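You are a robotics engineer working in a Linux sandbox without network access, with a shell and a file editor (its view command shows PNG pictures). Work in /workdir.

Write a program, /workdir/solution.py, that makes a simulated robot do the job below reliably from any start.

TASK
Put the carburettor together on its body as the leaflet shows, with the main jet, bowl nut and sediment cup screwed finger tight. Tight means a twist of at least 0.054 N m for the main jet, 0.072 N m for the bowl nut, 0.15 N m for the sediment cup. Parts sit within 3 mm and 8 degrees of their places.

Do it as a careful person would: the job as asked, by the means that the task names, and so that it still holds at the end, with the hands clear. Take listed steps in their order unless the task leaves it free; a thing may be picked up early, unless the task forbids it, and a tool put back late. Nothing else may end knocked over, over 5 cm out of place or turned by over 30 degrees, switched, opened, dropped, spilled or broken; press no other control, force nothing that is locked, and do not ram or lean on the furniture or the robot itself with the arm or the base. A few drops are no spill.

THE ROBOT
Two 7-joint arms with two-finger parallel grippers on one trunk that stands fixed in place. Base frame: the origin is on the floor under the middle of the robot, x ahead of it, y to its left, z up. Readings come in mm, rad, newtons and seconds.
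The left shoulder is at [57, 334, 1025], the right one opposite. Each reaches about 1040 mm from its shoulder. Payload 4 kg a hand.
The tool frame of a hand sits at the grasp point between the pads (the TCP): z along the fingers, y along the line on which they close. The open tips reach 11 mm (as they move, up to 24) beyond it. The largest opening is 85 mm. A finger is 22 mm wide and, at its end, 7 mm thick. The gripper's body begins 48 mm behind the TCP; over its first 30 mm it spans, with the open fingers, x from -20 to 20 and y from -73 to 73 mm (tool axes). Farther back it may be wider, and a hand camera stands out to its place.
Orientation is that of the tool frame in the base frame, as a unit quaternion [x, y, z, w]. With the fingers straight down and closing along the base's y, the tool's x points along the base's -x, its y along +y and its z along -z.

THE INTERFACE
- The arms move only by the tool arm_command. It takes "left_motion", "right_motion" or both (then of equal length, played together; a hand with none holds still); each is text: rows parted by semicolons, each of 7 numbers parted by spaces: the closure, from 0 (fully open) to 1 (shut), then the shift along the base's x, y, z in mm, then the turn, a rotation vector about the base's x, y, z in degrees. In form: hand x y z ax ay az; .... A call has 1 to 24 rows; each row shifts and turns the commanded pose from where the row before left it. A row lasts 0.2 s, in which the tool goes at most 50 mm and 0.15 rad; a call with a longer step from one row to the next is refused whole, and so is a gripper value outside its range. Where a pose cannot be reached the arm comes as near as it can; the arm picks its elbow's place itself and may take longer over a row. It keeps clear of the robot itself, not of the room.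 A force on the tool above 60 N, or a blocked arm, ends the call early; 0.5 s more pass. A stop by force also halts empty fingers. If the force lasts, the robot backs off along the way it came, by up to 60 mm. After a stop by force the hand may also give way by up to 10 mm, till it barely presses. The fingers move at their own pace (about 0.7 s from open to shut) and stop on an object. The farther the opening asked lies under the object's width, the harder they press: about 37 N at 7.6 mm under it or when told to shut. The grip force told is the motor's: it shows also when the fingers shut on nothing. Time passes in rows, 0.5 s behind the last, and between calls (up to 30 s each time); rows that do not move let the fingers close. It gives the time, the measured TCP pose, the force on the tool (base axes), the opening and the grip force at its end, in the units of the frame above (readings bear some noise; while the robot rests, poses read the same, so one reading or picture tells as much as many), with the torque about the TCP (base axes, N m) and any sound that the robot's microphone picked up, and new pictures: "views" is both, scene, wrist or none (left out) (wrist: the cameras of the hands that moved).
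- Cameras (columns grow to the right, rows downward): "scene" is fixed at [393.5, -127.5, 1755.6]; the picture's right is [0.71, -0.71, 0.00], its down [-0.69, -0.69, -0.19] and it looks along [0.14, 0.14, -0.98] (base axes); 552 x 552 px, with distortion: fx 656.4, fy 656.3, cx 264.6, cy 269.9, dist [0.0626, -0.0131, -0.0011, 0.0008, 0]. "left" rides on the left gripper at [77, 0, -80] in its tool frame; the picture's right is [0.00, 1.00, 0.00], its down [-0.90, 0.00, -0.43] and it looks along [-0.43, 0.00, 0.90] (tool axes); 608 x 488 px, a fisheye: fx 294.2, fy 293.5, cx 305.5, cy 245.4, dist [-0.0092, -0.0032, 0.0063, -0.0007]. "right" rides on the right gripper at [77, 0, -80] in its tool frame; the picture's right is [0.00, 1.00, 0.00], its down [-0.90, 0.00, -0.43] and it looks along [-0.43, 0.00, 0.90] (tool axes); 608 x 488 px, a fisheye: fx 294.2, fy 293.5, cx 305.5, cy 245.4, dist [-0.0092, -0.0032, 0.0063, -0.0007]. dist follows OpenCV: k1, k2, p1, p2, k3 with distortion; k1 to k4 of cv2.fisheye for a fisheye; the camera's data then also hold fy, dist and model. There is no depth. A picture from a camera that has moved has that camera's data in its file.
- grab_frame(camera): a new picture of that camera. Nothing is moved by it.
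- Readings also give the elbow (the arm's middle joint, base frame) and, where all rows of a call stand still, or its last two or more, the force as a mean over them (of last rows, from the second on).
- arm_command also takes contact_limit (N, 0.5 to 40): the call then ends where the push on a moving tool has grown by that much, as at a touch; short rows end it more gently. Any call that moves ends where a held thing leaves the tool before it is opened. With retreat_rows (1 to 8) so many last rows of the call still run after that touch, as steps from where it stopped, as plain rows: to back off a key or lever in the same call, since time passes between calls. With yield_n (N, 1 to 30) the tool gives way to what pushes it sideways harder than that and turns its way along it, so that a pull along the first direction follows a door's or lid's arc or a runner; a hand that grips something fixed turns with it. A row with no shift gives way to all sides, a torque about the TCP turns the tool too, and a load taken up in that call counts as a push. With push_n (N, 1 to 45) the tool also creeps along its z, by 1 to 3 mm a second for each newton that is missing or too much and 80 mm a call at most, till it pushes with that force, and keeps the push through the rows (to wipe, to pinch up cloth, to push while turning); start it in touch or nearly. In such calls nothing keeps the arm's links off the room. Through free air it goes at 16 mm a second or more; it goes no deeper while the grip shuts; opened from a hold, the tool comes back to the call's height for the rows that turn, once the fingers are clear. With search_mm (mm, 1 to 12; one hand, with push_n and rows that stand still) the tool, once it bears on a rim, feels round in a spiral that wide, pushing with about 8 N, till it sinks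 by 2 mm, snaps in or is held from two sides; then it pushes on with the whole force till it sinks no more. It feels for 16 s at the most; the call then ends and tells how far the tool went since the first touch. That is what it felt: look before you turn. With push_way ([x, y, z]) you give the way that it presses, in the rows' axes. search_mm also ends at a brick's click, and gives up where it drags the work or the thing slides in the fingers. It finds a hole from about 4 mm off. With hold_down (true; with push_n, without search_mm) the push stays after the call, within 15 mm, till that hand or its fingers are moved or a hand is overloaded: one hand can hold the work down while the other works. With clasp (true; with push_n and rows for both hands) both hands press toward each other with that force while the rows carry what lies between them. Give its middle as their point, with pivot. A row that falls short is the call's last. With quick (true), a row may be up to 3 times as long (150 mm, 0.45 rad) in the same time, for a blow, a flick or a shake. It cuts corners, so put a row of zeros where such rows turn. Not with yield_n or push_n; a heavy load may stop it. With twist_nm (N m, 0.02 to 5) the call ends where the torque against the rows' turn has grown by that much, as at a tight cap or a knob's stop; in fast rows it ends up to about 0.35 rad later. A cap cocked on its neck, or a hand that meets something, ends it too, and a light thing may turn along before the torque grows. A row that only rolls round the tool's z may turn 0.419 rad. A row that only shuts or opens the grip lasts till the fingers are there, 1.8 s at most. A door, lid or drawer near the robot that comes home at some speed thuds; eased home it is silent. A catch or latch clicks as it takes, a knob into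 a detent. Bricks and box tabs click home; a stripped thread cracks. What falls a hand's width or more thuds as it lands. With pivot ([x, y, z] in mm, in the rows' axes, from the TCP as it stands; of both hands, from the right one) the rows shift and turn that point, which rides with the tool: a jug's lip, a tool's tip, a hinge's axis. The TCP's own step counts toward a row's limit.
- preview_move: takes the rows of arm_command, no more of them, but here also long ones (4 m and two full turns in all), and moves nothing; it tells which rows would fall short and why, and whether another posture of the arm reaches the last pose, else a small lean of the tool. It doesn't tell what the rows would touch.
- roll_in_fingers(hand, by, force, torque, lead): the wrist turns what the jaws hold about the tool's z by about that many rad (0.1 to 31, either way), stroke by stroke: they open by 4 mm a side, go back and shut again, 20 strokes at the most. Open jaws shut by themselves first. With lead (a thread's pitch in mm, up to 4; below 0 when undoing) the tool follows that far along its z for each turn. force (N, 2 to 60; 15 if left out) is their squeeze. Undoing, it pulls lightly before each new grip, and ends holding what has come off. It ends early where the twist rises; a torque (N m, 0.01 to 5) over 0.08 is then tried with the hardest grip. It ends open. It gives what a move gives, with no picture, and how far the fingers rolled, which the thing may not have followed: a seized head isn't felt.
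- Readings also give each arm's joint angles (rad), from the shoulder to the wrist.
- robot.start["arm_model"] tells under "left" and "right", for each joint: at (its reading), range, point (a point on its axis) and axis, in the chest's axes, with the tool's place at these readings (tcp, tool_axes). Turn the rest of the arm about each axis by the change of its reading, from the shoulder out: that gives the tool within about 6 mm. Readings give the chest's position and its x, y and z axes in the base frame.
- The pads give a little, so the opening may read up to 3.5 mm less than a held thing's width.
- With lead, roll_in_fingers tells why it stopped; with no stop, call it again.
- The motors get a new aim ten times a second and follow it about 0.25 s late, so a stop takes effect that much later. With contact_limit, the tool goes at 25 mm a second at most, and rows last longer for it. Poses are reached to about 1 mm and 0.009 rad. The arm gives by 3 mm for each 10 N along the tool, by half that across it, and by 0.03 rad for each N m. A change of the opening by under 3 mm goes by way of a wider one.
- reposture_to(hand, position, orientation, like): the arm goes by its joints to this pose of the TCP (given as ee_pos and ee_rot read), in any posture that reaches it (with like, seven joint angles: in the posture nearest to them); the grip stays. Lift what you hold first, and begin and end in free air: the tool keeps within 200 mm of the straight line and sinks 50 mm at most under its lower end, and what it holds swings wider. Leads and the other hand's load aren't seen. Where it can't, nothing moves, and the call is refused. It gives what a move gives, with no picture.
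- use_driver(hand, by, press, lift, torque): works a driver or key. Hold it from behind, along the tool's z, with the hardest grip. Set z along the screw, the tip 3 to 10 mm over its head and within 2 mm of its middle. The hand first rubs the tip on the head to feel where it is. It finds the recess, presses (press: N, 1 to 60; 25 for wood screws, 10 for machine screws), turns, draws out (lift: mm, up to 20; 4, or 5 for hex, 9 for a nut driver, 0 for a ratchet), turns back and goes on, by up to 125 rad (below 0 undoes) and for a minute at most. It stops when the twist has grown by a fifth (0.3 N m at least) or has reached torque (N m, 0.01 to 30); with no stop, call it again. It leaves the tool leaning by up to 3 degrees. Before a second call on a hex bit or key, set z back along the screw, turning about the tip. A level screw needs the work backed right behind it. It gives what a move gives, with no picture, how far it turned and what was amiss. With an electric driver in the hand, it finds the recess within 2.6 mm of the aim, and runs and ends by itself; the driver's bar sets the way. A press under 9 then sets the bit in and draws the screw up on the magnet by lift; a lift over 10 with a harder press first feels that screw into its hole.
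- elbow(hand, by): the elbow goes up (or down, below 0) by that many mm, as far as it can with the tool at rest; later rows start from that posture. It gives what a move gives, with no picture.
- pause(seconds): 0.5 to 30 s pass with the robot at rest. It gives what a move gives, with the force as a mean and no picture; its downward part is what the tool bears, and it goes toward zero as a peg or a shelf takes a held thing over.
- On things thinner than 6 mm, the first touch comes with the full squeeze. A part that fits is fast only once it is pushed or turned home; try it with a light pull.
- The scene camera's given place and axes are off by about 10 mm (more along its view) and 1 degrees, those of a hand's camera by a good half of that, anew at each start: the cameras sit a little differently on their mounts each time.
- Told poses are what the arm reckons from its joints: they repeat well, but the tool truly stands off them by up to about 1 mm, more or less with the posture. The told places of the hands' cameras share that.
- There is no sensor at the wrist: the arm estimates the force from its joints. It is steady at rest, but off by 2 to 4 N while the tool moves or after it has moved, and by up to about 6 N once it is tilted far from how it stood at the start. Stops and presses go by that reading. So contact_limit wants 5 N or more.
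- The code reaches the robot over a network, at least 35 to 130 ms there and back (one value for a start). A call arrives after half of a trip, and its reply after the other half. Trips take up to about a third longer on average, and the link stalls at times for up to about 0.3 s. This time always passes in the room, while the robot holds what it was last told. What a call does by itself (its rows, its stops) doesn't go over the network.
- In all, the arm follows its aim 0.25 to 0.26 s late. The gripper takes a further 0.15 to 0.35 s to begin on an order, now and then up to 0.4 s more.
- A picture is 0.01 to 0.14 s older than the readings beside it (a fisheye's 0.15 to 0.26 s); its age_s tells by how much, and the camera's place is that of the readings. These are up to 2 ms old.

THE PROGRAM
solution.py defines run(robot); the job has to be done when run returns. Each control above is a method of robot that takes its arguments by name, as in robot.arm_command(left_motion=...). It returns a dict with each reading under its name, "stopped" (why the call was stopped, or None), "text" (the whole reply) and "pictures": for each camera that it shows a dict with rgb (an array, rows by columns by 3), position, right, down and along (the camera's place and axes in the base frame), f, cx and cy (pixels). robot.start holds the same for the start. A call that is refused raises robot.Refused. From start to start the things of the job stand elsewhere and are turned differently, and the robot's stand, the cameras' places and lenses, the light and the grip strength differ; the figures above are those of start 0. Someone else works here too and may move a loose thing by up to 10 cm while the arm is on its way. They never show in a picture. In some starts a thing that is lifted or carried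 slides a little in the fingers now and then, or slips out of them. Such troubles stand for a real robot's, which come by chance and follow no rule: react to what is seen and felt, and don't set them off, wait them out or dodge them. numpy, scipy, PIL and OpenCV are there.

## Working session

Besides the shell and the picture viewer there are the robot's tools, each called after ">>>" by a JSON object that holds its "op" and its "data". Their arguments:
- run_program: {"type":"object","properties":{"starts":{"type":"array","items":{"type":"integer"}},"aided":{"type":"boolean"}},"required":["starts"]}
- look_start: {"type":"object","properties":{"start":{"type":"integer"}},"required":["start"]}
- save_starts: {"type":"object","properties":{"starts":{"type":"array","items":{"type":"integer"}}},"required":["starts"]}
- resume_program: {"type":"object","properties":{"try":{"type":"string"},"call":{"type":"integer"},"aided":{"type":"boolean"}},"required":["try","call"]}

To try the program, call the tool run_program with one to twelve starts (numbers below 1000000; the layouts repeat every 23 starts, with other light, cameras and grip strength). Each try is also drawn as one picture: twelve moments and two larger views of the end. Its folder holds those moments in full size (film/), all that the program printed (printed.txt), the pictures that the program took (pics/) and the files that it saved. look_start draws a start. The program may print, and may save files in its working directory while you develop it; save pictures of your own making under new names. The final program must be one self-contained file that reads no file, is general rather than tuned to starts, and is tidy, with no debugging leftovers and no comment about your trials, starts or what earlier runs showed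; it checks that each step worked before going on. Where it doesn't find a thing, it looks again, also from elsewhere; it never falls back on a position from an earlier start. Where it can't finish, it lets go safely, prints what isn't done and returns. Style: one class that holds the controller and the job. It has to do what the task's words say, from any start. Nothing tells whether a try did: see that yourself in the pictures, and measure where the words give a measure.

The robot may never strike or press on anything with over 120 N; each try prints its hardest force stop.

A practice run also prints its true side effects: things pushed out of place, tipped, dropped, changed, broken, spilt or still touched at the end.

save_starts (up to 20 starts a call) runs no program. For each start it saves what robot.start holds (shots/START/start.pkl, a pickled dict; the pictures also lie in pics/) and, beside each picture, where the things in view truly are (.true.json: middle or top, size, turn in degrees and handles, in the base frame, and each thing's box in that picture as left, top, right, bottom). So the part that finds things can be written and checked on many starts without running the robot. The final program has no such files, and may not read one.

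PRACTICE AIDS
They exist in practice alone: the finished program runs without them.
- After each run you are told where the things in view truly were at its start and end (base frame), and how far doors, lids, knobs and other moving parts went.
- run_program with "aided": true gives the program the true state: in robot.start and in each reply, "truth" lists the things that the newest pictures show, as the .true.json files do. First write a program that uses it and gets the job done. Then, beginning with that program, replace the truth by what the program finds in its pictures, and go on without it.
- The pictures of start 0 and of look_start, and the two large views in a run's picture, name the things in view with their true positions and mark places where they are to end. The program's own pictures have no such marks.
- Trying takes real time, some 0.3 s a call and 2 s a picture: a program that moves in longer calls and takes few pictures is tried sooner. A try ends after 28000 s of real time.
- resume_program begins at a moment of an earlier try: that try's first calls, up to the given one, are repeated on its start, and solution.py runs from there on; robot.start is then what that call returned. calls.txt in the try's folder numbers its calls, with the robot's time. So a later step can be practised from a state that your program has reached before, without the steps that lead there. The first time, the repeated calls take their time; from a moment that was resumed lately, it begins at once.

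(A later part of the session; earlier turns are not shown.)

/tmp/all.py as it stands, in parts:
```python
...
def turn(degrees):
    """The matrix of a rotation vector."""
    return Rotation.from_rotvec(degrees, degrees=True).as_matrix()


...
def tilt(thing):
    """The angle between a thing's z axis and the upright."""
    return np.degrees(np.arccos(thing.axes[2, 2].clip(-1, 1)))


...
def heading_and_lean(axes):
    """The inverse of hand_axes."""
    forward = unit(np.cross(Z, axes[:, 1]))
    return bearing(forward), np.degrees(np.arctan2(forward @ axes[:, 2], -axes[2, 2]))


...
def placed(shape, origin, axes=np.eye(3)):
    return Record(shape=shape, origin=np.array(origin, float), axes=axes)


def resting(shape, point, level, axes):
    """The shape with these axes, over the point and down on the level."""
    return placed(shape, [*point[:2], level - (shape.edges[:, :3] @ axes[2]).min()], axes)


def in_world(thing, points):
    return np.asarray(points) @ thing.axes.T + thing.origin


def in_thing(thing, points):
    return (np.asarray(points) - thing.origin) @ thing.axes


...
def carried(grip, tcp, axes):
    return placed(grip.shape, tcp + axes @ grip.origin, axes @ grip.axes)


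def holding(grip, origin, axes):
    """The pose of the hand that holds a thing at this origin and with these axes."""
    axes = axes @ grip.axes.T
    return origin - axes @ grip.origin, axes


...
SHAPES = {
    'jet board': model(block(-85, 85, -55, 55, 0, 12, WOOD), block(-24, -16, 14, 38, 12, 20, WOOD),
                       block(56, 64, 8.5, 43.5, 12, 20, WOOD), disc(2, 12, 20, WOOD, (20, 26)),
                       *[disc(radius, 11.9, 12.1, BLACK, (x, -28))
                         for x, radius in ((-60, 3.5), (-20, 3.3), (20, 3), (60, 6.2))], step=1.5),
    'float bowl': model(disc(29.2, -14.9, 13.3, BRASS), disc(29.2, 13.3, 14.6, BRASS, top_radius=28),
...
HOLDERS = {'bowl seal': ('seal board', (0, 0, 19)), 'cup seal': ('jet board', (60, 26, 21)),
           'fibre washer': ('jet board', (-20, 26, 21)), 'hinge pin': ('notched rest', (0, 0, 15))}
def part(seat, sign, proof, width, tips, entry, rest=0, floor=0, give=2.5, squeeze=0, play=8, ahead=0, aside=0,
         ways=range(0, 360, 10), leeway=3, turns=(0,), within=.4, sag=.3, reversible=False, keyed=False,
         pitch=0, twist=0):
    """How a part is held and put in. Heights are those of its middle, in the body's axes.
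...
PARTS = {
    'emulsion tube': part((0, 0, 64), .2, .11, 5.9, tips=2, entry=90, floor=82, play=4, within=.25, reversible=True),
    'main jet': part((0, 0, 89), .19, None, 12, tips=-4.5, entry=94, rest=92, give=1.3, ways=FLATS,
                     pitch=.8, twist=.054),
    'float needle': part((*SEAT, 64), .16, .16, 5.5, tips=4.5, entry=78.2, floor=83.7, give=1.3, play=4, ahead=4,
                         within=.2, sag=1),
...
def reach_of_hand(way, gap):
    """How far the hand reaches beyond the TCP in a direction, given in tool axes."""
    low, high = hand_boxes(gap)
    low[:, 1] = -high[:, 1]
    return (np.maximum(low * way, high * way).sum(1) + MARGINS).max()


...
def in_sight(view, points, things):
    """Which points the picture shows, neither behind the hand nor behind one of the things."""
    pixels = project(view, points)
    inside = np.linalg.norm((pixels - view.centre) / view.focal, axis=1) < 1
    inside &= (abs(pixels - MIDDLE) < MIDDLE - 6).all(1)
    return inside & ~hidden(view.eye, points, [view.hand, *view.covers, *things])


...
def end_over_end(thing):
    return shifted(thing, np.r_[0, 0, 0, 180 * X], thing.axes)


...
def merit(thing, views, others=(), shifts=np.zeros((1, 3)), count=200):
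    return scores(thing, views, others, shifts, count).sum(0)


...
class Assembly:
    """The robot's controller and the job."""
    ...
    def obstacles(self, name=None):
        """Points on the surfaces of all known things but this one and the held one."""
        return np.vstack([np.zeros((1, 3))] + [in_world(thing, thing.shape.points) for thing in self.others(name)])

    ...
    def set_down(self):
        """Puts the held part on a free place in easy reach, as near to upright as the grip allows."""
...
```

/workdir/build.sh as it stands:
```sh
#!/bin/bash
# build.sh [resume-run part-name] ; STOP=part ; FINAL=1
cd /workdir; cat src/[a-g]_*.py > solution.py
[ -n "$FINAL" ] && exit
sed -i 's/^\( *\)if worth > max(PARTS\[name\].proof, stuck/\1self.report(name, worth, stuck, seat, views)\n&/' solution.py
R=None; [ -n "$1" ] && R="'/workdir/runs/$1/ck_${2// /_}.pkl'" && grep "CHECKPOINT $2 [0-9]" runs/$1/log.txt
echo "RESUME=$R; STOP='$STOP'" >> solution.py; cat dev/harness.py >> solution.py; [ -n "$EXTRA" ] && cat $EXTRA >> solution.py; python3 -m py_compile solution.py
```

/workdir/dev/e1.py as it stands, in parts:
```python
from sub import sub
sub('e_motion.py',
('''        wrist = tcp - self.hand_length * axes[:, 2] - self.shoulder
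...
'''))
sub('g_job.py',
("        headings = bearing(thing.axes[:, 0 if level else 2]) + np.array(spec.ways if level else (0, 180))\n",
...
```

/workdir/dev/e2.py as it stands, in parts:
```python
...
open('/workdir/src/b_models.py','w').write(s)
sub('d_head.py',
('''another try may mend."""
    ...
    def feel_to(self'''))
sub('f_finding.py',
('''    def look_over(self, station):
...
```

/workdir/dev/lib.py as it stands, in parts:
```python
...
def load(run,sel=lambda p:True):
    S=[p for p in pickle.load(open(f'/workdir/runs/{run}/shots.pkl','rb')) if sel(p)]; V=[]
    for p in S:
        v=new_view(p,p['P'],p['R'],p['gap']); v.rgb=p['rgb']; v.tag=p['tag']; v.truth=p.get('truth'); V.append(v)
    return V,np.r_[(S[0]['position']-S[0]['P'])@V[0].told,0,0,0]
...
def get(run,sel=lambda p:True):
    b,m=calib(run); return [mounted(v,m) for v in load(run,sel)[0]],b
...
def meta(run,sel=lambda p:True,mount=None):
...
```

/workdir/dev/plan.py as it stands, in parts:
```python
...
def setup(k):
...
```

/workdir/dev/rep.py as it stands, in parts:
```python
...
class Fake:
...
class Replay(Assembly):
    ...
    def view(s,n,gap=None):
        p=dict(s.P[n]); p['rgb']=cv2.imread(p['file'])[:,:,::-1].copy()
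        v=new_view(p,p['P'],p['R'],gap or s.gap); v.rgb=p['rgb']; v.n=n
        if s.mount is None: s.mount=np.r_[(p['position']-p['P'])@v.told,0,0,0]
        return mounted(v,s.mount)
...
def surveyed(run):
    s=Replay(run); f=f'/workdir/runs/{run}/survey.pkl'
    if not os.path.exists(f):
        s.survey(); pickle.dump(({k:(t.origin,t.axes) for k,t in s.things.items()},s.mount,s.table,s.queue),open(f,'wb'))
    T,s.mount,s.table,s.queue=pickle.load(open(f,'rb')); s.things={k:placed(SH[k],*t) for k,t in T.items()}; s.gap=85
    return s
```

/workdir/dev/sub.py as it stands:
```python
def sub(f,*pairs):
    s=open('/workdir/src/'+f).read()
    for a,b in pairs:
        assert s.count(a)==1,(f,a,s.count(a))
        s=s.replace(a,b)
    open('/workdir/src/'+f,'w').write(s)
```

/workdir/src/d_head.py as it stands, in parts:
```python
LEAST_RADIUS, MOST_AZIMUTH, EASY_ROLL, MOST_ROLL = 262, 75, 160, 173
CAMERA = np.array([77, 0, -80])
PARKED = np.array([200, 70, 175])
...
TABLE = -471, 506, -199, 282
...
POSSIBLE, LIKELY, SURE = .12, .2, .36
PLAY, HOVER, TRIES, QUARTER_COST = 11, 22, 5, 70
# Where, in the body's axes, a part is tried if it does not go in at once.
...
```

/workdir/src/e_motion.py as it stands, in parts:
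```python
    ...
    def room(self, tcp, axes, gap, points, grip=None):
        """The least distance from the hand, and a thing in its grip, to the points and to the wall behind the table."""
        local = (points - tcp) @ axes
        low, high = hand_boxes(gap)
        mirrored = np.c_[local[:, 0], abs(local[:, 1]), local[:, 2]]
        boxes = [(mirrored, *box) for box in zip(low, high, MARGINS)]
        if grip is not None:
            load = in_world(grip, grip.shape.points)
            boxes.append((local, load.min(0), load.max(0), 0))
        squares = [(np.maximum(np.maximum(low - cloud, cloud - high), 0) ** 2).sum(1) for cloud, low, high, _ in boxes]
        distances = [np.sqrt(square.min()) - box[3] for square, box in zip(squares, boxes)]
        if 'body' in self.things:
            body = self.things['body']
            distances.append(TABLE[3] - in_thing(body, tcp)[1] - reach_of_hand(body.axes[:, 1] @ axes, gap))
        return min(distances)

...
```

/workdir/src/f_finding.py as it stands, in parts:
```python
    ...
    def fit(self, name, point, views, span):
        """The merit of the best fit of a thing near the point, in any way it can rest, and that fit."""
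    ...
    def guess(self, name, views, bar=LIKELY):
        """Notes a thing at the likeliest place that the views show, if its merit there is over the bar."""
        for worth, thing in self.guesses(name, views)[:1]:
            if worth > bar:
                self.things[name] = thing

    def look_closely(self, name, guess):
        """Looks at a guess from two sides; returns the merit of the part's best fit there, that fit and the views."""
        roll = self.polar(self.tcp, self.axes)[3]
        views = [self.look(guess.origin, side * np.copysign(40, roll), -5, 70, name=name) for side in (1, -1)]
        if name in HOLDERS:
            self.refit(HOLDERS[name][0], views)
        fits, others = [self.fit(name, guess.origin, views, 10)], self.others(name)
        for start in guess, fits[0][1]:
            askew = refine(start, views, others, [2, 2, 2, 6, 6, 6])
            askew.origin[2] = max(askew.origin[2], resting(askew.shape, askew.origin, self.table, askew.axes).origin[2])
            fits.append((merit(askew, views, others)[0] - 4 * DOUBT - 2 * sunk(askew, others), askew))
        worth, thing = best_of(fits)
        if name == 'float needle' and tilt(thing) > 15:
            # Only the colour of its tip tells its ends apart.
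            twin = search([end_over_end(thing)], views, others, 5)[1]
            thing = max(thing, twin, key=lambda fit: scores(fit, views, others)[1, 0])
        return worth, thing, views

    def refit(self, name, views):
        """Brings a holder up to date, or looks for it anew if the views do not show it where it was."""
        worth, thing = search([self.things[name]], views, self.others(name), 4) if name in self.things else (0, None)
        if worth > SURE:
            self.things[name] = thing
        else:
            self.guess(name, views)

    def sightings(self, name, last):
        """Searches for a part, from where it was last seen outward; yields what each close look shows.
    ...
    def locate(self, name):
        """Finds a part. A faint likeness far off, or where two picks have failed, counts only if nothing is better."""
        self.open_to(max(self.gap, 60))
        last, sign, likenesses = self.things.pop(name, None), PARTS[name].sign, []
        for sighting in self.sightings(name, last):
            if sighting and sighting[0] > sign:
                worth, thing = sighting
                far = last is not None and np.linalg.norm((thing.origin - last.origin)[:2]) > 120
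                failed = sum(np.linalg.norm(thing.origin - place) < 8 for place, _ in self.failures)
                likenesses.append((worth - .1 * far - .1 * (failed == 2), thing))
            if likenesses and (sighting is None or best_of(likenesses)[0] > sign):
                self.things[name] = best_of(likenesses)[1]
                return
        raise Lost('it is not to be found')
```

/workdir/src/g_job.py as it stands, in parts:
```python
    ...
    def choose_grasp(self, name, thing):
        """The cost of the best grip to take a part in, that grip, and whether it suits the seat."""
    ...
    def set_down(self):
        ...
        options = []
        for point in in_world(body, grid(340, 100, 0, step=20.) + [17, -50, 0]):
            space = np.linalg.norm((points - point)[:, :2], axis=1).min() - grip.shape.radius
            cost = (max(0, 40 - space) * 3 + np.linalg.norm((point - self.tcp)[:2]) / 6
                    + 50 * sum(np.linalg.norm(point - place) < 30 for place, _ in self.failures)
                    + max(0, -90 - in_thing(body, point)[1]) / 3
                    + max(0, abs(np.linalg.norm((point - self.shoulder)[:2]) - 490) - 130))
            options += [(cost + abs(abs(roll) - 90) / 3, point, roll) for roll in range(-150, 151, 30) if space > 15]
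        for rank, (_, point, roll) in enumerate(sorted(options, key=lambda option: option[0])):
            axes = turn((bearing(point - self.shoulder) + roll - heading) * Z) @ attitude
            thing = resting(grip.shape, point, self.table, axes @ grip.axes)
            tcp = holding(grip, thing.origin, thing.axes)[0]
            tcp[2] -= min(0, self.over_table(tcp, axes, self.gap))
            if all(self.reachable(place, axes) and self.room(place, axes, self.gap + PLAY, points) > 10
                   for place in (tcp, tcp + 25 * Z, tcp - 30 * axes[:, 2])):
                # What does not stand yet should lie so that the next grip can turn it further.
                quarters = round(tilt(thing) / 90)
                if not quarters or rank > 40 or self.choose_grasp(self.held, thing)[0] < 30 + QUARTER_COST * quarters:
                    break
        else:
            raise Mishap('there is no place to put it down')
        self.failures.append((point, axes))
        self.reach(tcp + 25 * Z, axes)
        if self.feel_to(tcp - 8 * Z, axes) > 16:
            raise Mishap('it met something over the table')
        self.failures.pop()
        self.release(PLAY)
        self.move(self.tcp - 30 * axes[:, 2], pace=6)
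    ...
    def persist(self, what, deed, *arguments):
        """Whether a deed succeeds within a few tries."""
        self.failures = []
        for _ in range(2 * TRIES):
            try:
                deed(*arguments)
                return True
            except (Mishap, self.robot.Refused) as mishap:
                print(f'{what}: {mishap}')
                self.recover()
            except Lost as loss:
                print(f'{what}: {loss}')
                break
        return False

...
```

```bash
cd /workdir/dev && cat sub.py && cp -r ../src ../old/src_final_1 && cat > e.py <<'E'
from sub import sub
sub('e_motion.py',
('''        """The least distance from the hand, and a thing in its grip, to the points and to the wall behind the table."""''',
 '''        """The least distance from the hand and its load to the points, the wall, and what juts out beside the table."""'''),
('''            distances.append(TABLE[3] - in_thing(body, tcp)[1] - reach_of_hand(body.axes[:, 1] @ axes, gap))
''','''            aside, back, _ = in_thing(body, tcp - self.hand_length * axes[:, 2])
            distances += [TABLE[3] - in_thing(body, tcp)[1] - reach_of_hand(body.axes[:, 1] @ axes, gap),
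                          TABLE[3] - back - WRIST, max(min(aside - TABLE[0], TABLE[1] - aside), JUT - back) - WRIST]
'''))
sub('d_head.py',
('''CAMERA = np''','''# The room that the wrist takes, and how far back in the body's axes it may be beyond the ends of the table.
WRIST, JUT = 70, 120
CAMERA = np'''),
('''PLAY, HOVER''','''# Parts so big that a piece of one can look like a small part.
BULKY = 'float bowl', 'float', 'sediment cup'
PLAY, HOVER'''),
('''        self.failures = []
''','''        self.failures, self.places = [], []
'''))
sub('g_job.py',
('''        for rank, (_, point, roll) in enumerate(sorted(options, key=lambda option: option[0])):
''','''        rank = 0
        for _, point, roll in sorted(options, key=lambda option: option[0]):
'''),
('''                # What does not stand yet should lie so that the next grip can turn it further.
                quarters = round(tilt(thing) / 90)
                if not quarters or rank > 40 or self.choose_grasp(self.held, thing)[0] < 30 + QUARTER_COST * quarters:
                    break
''','''                # The next grip should suit the seat, or turn further what does not stand yet.
                cost, _, direct = self.choose_grasp(self.held, thing)
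                rank += 1
                if direct or cost < 30 + QUARTER_COST * round(tilt(thing) / 90) or rank > 25:
                    break
'''),
('''        self.failures = []
''','''        self.failures, self.places = [], []
'''))
sub('f_finding.py',
('''        if name in HOLDERS:
            self.refit(HOLDERS[name][0], views)
''','''        self.follow(views)
        if name in HOLDERS:
            self.refit(HOLDERS[name][0], views)
'''),
('''    def refit(self, name, views):''','''    def follow(self, views):
        """Looks anew for the bulky parts that the views show to be gone from their places on the table."""
        for name in BULKY:
            thing, others = self.things.get(name), self.others(name)
            if (thing and thing.origin[2] < self.table + 45 and merit(thing, views, others)[0] < POSSIBLE
                    and any(in_sight(view, thing.origin[None], others)[0] for view in views)):
                self.guess(name, views, PARTS[name].sign + .05)

    def refit(self, name, views):'''),
('''        """Finds a part. A faint likeness far off, or where two picks have failed, counts only if nothing is better."""
''','''        """Finds a part. Where it was last seen, a fainter likeness will do.

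        A faint one far from all its earlier places, or where picks keep failing, counts only if nothing is better.
        """
'''),
('''        for sighting in self.sightings(name, last):
            if sighting and sighting[0] > sign:
                worth, thing = sighting
                far = last is not None and np.linalg.norm((thing.origin - last.origin)[:2]) > 120
                failed = sum(np.linalg.norm(thing.origin - place) < 8 for place, _ in self.failures)
                likenesses.append((worth - .1 * far - .1 * (failed == 2), thing))
''','''        self.places += [last.origin] if last else []
        for sighting in self.sightings(name, last):
            if sighting:
                worth, thing = sighting
                away = min((np.linalg.norm((thing.origin - place)[:2]) for place in self.places), default=60)
                failed = sum(np.linalg.norm(thing.origin - place) < 35 for place, _ in self.failures)
                worth += .05 * (away < 2 and failed < 2)
                if worth > sign:
                    likenesses.append((worth - .1 * (away > 120) - .1 * (failed % 3 == 2), thing))
'''))
E
python e.py; cat > t3.py <<'E'
from rep import *
s=surveyed('066_start1018'); n='emulsion tube'; s.things.pop(n); b0=s.things['float bowl']
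for ns in (113,116),(123,126),(140,143),(203,206):
    s.things['float bowl']=b0; V=[s.view(k) for k in ns]; t0=time.time()
    o=s.others('float bowl'); print(ns,merit(b0,V,o),[in_sight(v,b0.origin[None],o)[0] for v in V]); s.follow(V); b=s.things['float bowl']
    print('   ->',b.origin,tilt(b),merit(b,V,o),'%.0fs'%(time.time()-t0))
    p=np.r_[np.mean([s.P[k]['P'] for k in ns],0)[:2],750]; w,t=s.fit(n,p,V,10); print('   tube',w,t.origin)
E
cat > t5.py <<'E'
from rep import *
for run in sorted(glob.glob('/workdir/runs/064_*')):
    run=os.path.basename(run); M=pickle.load(open(f'/workdir/runs/{run}/meta.pkl','rb'))
    if run.endswith('4'): print(M[20].keys())
    break
E
python t3.py; python t5.py; cat harness.py | head -60
```

```text
def sub(f,*pairs):
    s=open('/workdir/src/'+f).read()
    for a,b in pairs:
        assert s.count(a)==1,(f,a,s.count(a))
        s=s.replace(a,b)
    open('/workdir/src/'+f,'w').write(s)
(113, 116) [-0.12] [np.True_, np.True_]
   -> [ 382.77 -512.16  754.97] 0.0 [0.48] 1s
   tube -0.09030036113132325 [ 345.5  -487.14  750.  ]
(123, 126) [-0.09] [np.True_, np.True_]
   -> [ 383.06 -512.25  754.99] 0.0 [0.46] 1s
   tube 0.10656671338538999 [ 396.93 -494.21  771.18]
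(140, 143) [-0.1] [np.True_, np.False_]
   -> [ 383.27 -512.23  754.97] 8.537736462515939e-07 [0.45] 1s
   tube 0.07785177824508309 [ 409.33 -528.71  778.3 ]
(203, 206) [-0.07] [np.False_, np.True_]
   -> [ 383.18 -512.41  754.99] 0.0 [0.46] 1s
   tube 0.11161670246756018 [ 409.24 -525.37  778.3 ]

MAXM=9
import sys, pickle, time, traceback, re
np.set_printoptions(precision=2, suppress=True, linewidth=200)
def snap(t): return (t.origin.copy(), t.axes.copy())
class Proxy:
    def __init__(s, robot, job): s.r=robot; s.job=job; s.start=robot.start; s.Refused=robot.Refused; s.n=0
    def __getattr__(s, name):
        def call(**kw):
            j=s.job
            if time.time()-getattr(j,'t0',time.time())>5400: print('TIME CAP'); raise SystemExit
            if j.meta and 'things' not in j.meta[-1]: j.flush()
            r=getattr(s.r,name)(**kw); s.n+=1
            for t in r.get('truth') or []: j.T[t['name']]=t
            if name!='grab_frame':
                rows=kw.get('right_motion','').count(';')+1; tx=r['text']
                extra=' | '.join(l for l in tx.split('\n') if not l.startswith(('left_','right_','right joints','chest','time_s','stopped: None')) and l.strip())
                R=Rotation.from_quat(r['right_ee_rot']).as_matrix()
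                print('   #%d %.0f'%(s.n,r['time_s']),name[:5],rows,'cl' if 'contact_limit' in kw else '',np.array(r['right_ee_pos']),np.round(heading_and_lean(R),1),'F',np.array(r['right_wrist_force']),'Tz',r['right_ft_torque'][2],'g',r['right_finger_gap'],r['right_finger_force'],extra[:170])
            else:
                p=dict(r['pictures']['right']); p.pop('rgb'); j.meta.append(dict(p,n=s.n,P=j.tcp,R=j.axes,gap=j.gap,stack='/'.join(f.name for f in traceback.extract_stack()[-7:-3] if f.name not in('w','<listcomp>')),part=j.part,truth=dict(j.T)))
            return r
        return call
class Dev(Assembly):
    def flush(s):
        s.meta[-1].update(things={k:snap(t) for k,t in s.things.items()},held=s.held,grip=s.grip and snap(s.grip),mount=s.mount); pickle.dump(s.meta,open('meta.pkl','wb'))
    def vs(s,name,t):
        T=s.T.get(name)
        return '%s at %s tilt %.0f'%(name,t.origin,tilt(t))+(' | err %s true tilt %s'%((t.origin-T['centre']).round(1),T['tilt']) if T else '')
    def report(s,name,worth,stuck,seat,views):
        print('SEAT %s %.2f stuck %.2f'%(name,worth,stuck[0]),stuck[1] and (stuck[1].origin-seat.origin,round(tilt(stuck[1]))),'| true',name in s.T and (in_thing(s.things['body'],np.array(s.T[name]['centre'],float))-PARTS[name].seat,s.T[name]['tilt']))
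    def feel_to(s,*a,**k):
        r=Assembly.feel_to(s,*a,**k)
        if s.held and s.state['stopped'] and s.tcp[2]>s.table+70:
            z=carried(s.grip,s.tcp,s.axes).origin[2]-s.table; print('= bears',s.held,'%.1f'%z,'short %.1f'%(z-PARTS[s.held].rest if PARTS[s.held].rest else r))
        return r
    def checkpoint(s,name):
        pickle.dump(dict(n=s.robot.n,name=name,things={k:snap(t) for k,t in s.things.items()},v={k:v for k,v in vars(s).items() if k not in('things','robot','views','meta','grip','first_grip','held','glimpses','park_left_hand','find_body','survey')}),open('ck_%s.pkl'%name.replace(' ','_'),'wb'))
        print('CHECKPOINT',name,s.robot.n,'cpu %.0f real %.0f'%(time.process_time(),time.time()-s.t0))
    def persist(s,name,*a):
        if s.skip and name!=s.skip: return True
        s.skip=None
        s.part=name; s.checkpoint(name)
        if s.stop==name: raise SystemExit
        return Assembly.persist(s,name,*a)
    def recover(s):
        s.mishaps=getattr(s,'mishaps',0)+1
        if s.mishaps>MAXM: raise SystemExit
        print('> recover'); Assembly.recover(s)
def trace(name,show):
    f=getattr(Assembly,name,None)
    if not f: return
    def w(s,*a,**k):
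        print('>',name,*[x for x in a if isinstance(x,str)]) if show is None else 0
        try: r=f(s,*a,**k)
        except Mishap:
            if name=='see_grip' and s.held: print('= SLID',s.grip.origin,np.round(s.grip.axes[:,2]*57.3,1)[:2],s.vs(s.held,carried(s.grip,s.tcp,s.axes)))
            raise
        if show: print('=',name,show(s,a,r))
        return r
```

```bash
cd /workdir/dev && cat > e.py <<'E'
from sub import sub
sub('f_finding.py',
('''(away < 2 and failed < 2)''','''(away < 2 and name not in self.handled)'''),
('''Finds a part. Where it was last seen, a fainter likeness will do.''','''Finds a part. Where it was seen before and has not been touched, a fainter likeness will do.'''))
E
python e.py; cat > t5.py <<'E'
from rep import *
import plan
low=[];cnt=0
for run in sorted(glob.glob('/workdir/runs/064_*'))[::2]:
    run=os.path.basename(run); V=meta(run,lambda p:'look_closely' in p['stack'])
    for a,b in zip(V[::2],V[1::2]):
        T=b.things
        for n in BULKY:
            if n in T and T[n].origin[2]<785 and n!=b.p['part']:
                o=[t for k,t in T.items() if k!=n]
                if any(in_sight(v,T[n].origin[None],o)[0] for v in (a,b)):
                    m=merit(T[n],[a,b],o)[0]; cnt+=1
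                    if m<POSSIBLE:
                        s=Assembly(Fake(0)); s.things=dict(T); s.things.pop(b.p['part'],0); t0=time.time(); s.follow([a,b])
                        print(run,b.n,b.p['part'],n,'%.2f'%m,'dist %.0f'%np.linalg.norm(b.eye-T[n].origin),'moved',(s.things[n].origin-T[n].origin).round(),round(tilt(s.things[n])),'true',n in b.p['truth'] and (b.p['truth'][n]['centre']-T[n].origin).round(),'%.0fs'%(time.time()-t0),flush=True)
print(cnt)
E
cat > t6.py <<'E'
from rep import *
import plan
class Done(Exception): pass
def simulate(s,name,t,maxn=6):
    out=[]
    def reach(tcp,axes): s.tcp,s.axes=tcp-25*Z,axes; raise Done
    s.reach=reach
    for i in range(maxn):
        s.things.pop(name,0)
        ends=[t]+[end_over_end(t)]*int(PARTS[name].reversible and tilt(t)>15); (c,g,d),t=min(((s.choose_grasp(name,e),e) for e in ends),key=lambda o:o[0][0])
        if g is None: return out+['NONE']
        if d: return out+['ok']
        s.tcp,s.axes=holding(g,t.origin,t.axes); s.held,s.grip,s.gap=name,g,g.width; s.failures=[]
        try: s.set_down()
        except Done: pass
        except Mishap: s.held=s.grip=None; return out+['NOPLACE']
        t=carried(g,s.tcp,s.axes); t=resting(t.shape,t.origin,740,t.axes); s.held=s.grip=None
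        w=in_thing(s.things['body'],s.tcp-s.hand_length*s.axes[:,2])
        out.append('%s t%d l%d w%s'%(in_thing(s.things['body'],t.origin)[:2].round(),round(tilt(t)),heading_and_lean(s.axes)[1],w[:2].round()))
    return out+['LOOP']
if __name__=='__main__':
    s=surveyed('066_start1012'); b=s.things['body']
    for n in list(PARTS)[:3]: s.things[n]=placed(SHAPES[n],in_world(b,PARTS[n].seat))
    for yaw in (0,7,45,90,135,315):
        t0=time.time(); print(yaw,simulate(s,'float',resting(SHAPES['float'],np.array([525.,290]),740,turn(yaw*Z))),'%.0fs'%(time.time()-t0),flush=True)
    s=surveyed('066_start1032'); n='emulsion tube'
    for yaw in (-12,45,100):
        t0=time.time(); print(yaw,simulate(s,n,resting(SHAPES[n],np.array([468.,-346]),740,turn(yaw*Z)@turn(90*Y))),'%.0fs'%(time.time()-t0),flush=True)
E
(timeout 400 python t5.py > /tmp/t5.txt 2>&1 & timeout 400 python t6.py > /tmp/t6.txt 2>&1; wait); cat /tmp/t5.txt /tmp/t6.txt
```

```text
58
0 ['[-283.   30.] t0 l9 w[-328.   -6.]', 'ok'] 3s
7 ['[-283.   30.] t0 l9 w[-328.   -6.]', 'ok'] 3s
45 ['[-323.   10.] t0 l9 w[-379.   -2.]', 'ok'] 16s
90 ['[-323.   10.] t0 l9 w[-379.   -2.]', 'ok'] 16s
135 ['[-283.   30.] t0 l14 w[-203.   -2.]', 'ok'] 5s
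315 ['[-283.   30.] t0 l14 w[-350.  -23.]', 'ok'] 4s
-12 ['[337. -90.] t0 l69 w[ 478. -372.]', 'ok'] 7s
45 ['[337. -90.] t0 l69 w[ 478. -372.]', 'ok'] 9s
100 ['[-183.   50.] t0 l-29 w[-357.   46.]', 'ok'] 9s
```

```bash
cd /workdir/dev && (timeout 280 python plan.py 0 > /tmp/p0.txt 2>&1 & timeout 280 python plan.py 1 > /tmp/p1.txt 2>&1; wait); sort -n /tmp/p0.txt /tmp/p1.txt; cat mc.py
```

```text
 0       2/2      2/16     0/-39   R25/-26      0/15      0/-5       2/5      0/-5       2/4 R-25/-162       0/3    R15/-3 20s
 1       0/5     0/-19      0/-1    R30/49       0/6     0/-42    R30/-3       0/8      0/21       4/3       0/5    R15/-5 18s
 2      2/-4      2/-7       0/1    R15/37      0/24     0/-31    R15/-2      0/-2    R10/56       6/5       0/5      6/-2 10s
 3      0/-5     0/-51      0/-3    0/-151      0/43       0/1    R15/-3       0/2      0/16      0/-2      0/-1     R8/-2 11s
 4    R-15/3     0/-24       0/5     0/-95      0/57      0/-4      0/-1      0/-1   R-20/15      0/-3       0/3       0/4 7s
 5      0/-3   R-8/160      0/-2      0/96      0/14     0/-76    R15/-3       0/8     0/-84       0/4      0/-4     R25/4 15s
 6    R8/158      0/30       0/2     0/-25     0/-61     0/-70       0/4     0/-60     -2/23       0/5     0/-35      0/-2 13s
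 7      0/11      0/58      0/-4   R-20/12   10/-132     0/-68      0/-5       0/2     0/-17      0/-3      0/-4      0/-2 5s
 8       0/0     R0/11      0/-4      4/14      0/68      0/-1       0/5       0/5   R-10/-9    0/-124      0/-0      0/-2 4s
 9    R-4/73     0/-24   R-20/79      2/16     0/-27     0/-50       0/2     0/-15      0/28      0/-5      0/-6      0/-1 18s
10      0/-3     0/-17     R20/3      0/-2     0/-19     0/-41    R30/-2      0/-1      R8/8       0/2      0/-4     R6/-3 18s
11    L2/116      0/40      0/49   R-15/18      0/10     0/-26       0/4     0/-12     0/114      0/49       0/1       0/5 18s
12      0/-3      0/29      0/14    0/-128      0/16       0/1     R20/2       0/7     0/-14       8/0       0/5      0/-4 7s
13      2/52     0/-25      0/-4     0/-38      0/43      0/-3      0/-5      0/-1     0/-11      0/-5      0/-3       0/4 3s
14       0/2       0/1       0/1      0/-1       0/1     6/-35      0/-2     0/-11     0/-24      0/-3      0/-4    R15/-5 7s
15      0/-2     L0/76       0/2    0/-128     0/-72      0/57       0/4     2/-50      0/12     0/-21     2/-24       0/4 12s
16      0/-1     0/-72       0/2     -6/62     -2/33     0/-33      0/-0      0/-5     L15/8      0/-1      0/-2      0/-6 16s
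17       0/0      0/12       0/3    R0/-85       0/4      0/-3     4/-34       0/1     0/-11   R50/-99      0/-2     R40/5 32s
18       0/2       0/2      0/-2     0/135      0/13     0/-22       0/4     0/-15      0/-2      0/-0      0/-5       0/3 2s
19       0/5     0/-28     0/118     0/-14     0/-15      0/-3       0/2     0/-46     0/-25       0/9     0/-19      0/-2 2s
20      0/-2       0/8   R-20/-0    2/-150      0/37     0/-46      0/-2       0/1     0/-28       0/1      0/-4      0/-1 6s
21     R-6/3       0/2   R-20/66     0/-15     0/-14     0/-70     0/-23      0/-2     0/-16    0/-150       0/0       0/5 10s
22       0/4      0/20       0/4      8/32      0/16     0/-57    R15/-2       0/1   R-6/150       0/3      0/-2       2/0 8s
from plan import *
rng=np.random.default_rng(int(sys.argv[1])+100)
N=int(sys.argv[2]); out=[]
for k in range(int(sys.argv[1]),23,2):
    s=setup(k); t0=time.time(); o=[]
    for n in PARTS:
        if n not in s.things: continue
        if n not in HOLDERS:
            t=s.things[n]; pts=s.obstacles(n); pts=pts[pts[:,2]<790]; tree=KDTree(pts[:,:2]); done=0
            while done<N:
                a=rng.uniform(0,360); d=rng.uniform(40,100); R=turn(rng.uniform(-25,25)*Z)@t.axes
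                if 15<tilt(t)<80: R=np.eye(3)
                u=resting(t.shape,t.origin+turn(a*Z)@[d,0,0],740,R)
                if tree.query(in_world(u,u.shape.points)[:,:2])[0].min()<8 or not between(np.add(TABLE,[30,-30,30,-30]),in_thing(s.things['body'],u.origin)): continue
                done+=1; s.things[n]=u; c,g,dd=s.choose_grasp(n,u)
                if g is None: o.append('%s %s'%(n,in_thing(s.things['body'],u.origin)[:2].round())); out.append((k,n,u.origin,u.axes))
        s.things.pop(n)
    print(k,'%.0fs'%(time.time()-t0),o,flush=True)
pickle.dump(out,open('/tmp/mc%s.pkl'%sys.argv[1],'wb'))
```

```bash
cd /workdir/dev && cat > t7.py <<'E'
from t6 import *
rng=np.random.default_rng(int(sys.argv[1]))
for k in range(int(sys.argv[1]),23,2):
    s=plan.setup(k); t0=time.time(); o=[]
    for n in PARTS:
        if n not in s.things: continue
        t=s.things[n]; cases=[t]
        if n==('emulsion tube','float needle','main jet','fuel strainer')[k//2%4]:
            pts=s.obstacles(n); tree=KDTree(pts[pts[:,2]<790][:,:2])
            while True:
                u=resting(t.shape,in_world(s.things['body'],[rng.uniform(-300,200),rng.uniform(-150,60),0]),740,turn(rng.uniform(0,360)*Z)@turn((107 if n=='main jet' else 90)*Y))
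                if tree.query(u.origin[:2])[0]>25: break
            cases.append(u)
        for c in cases:
            r=simulate(s,n,c,5)
            if r!=['ok']: o.append('%s%s:%d%s'%(n,'*'*(c is not t),len(r)-1,'' if r[-1]=='ok' else r))
        s.things.pop(n,0)
    print(k,'%.0fs'%(time.time()-t0),o,flush=True)
E
(timeout 330 python t7.py 0 > /tmp/p0.txt 2>&1 & timeout 330 python t7.py 1 > /tmp/p1.txt 2>&1; wait); sort -n /tmp/p0.txt /tmp/p1.txt
```

```text
0 32s ['emulsion tube*:1', 'float:1', 'fuel strainer:1', 'sediment cup:1']
1 41s ['emulsion tube*:2', 'float:1', 'float bowl:1', 'sediment cup:1']
2 33s ['float needle*:2', 'float:1', 'float bowl:1', 'bowl nut:1']
3 21s ['float needle*:1', 'float bowl:1', 'sediment cup:1']
4 13s ['emulsion tube:1', 'main jet*:1', 'bowl nut:1']
5 33s ['main jet:1', 'main jet*:2', 'float bowl:1', 'sediment cup:1']
6 25s ['emulsion tube:1', 'fuel strainer*:1']
7 16s ['float:1', 'fuel strainer*:1']
8 17s ['emulsion tube*:1', 'main jet:1', 'bowl nut:1']
9 47s ['emulsion tube:1', 'emulsion tube*:2', 'float needle:1']
10 28s ['float needle:1', 'float needle*:1', 'float bowl:1', 'bowl nut:1', 'sediment cup:1']
11 49s ['emulsion tube:2', 'float needle*:1', 'float:1']
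12 14s ['main jet*:1', 'float bowl:1']
13 16s ['main jet*:2']
14 17s ['fuel strainer*:1', 'sediment cup:1']
15 36s ['main jet:2', 'fuel strainer*:1']
16 72s ['emulsion tube*:2', 'bowl nut:2']
17 46s ['emulsion tube*:1', 'float:1', 'fuel strainer:1', 'sediment cup:1']
18 7s ['float needle*:1']
19 9s ['float needle*:1']
20 54s ['main jet*:2', 'float needle:1']
```

```bash
cd /workdir && FINAL=1 ./build.sh; awk 'length>120{print FILENAME": "FNR}' solution.py; python -c "import ast;ast.parse(open('solution.py').read())"; python -m pyflakes solution.py 2>/dev/null | head; diff old/final_1.py solution.py; cp solution.py old/final_2.py
```

```text
670a671,672
> # The room that the wrist takes, and how far back in the body's axes it may be beyond the ends of the table.
> WRIST, JUT = 70, 120
683a686,687
> # Parts so big that a piece of one can look like a small part.
> BULKY = 'float bowl', 'float', 'sediment cup'
714c718
<         self.failures = []
---
>         self.failures, self.places = [], []
831c835
<         """The least distance from the hand, and a thing in its grip, to the points and to the wall behind the table."""
---
>         """The least distance from the hand and its load to the points, the wall, and what juts out beside the table."""
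843c847,849
<             distances.append(TABLE[3] - in_thing(body, tcp)[1] - reach_of_hand(body.axes[:, 1] @ axes, gap))
---
>             aside, back, _ = in_thing(body, tcp - self.hand_length * axes[:, 2])
>             distances += [TABLE[3] - in_thing(body, tcp)[1] - reach_of_hand(body.axes[:, 1] @ axes, gap),
>                           TABLE[3] - back - WRIST, max(min(aside - TABLE[0], TABLE[1] - aside), JUT - back) - WRIST]
1098a1105
>         self.follow(views)
1112a1120,1127
>     def follow(self, views):
>         """Looks anew for the bulky parts that the views show to be gone from their places on the table."""
>         for name in BULKY:
>             thing, others = self.things.get(name), self.others(name)
>             if (thing and thing.origin[2] < self.table + 45 and merit(thing, views, others)[0] < POSSIBLE
>                     and any(in_sight(view, thing.origin[None], others)[0] for view in views)):
>                 self.guess(name, views, PARTS[name].sign + .05)
> 
1146c1161,1164
<         """Finds a part. A faint likeness far off, or where two picks have failed, counts only if nothing is better."""
---
>         """Finds a part. Where it was seen before and has not been touched, a fainter likeness will do.
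> 
>         A faint one far from all its earlier places, or where picks keep failing, counts only if nothing is better.
>         """
1148a1167
>         self.places += [last.origin] if last else []
1150c1169
<             if sighting and sighting[0] > sign:
---
>             if sighting:
1152,1154c1171,1175
<                 far = last is not None and np.linalg.norm((thing.origin - last.origin)[:2]) > 120
<                 failed = sum(np.linalg.norm(thing.origin - place) < 8 for place, _ in self.failures)
<                 likenesses.append((worth - .1 * far - .1 * (failed == 2), thing))
---
>                 away = min((np.linalg.norm((thing.origin - place)[:2]) for place in self.places), default=60)
>                 failed = sum(np.linalg.norm(thing.origin - place) < 35 for place, _ in self.failures)
>                 worth += .05 * (away < 2 and name not in self.handled)
>                 if worth > sign:
>                     likenesses.append((worth - .1 * (away > 120) - .1 * (failed % 3 == 2), thing))
1370c1391,1392
<         for rank, (_, point, roll) in enumerate(sorted(options, key=lambda option: option[0])):
---
>         rank = 0
>         for _, point, roll in sorted(options, key=lambda option: option[0]):
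1377,1379c1399,1402
<                 # What does not stand yet should lie so that the next grip can turn it further.
<                 quarters = round(tilt(thing) / 90)
<                 if not quarters or rank > 40 or self.choose_grasp(self.held, thing)[0] < 30 + QUARTER_COST * quarters:
---
>                 # The next grip should suit the seat, or turn further what does not stand yet.
>                 cost, _, direct = self.choose_grasp(self.held, thing)
>                 rank += 1
>                 if direct or cost < 30 + QUARTER_COST * round(tilt(thing) / 90) or rank > 25:
1622c1645
<         self.failures = []
---
>         self.failures, self.places = [], []
```

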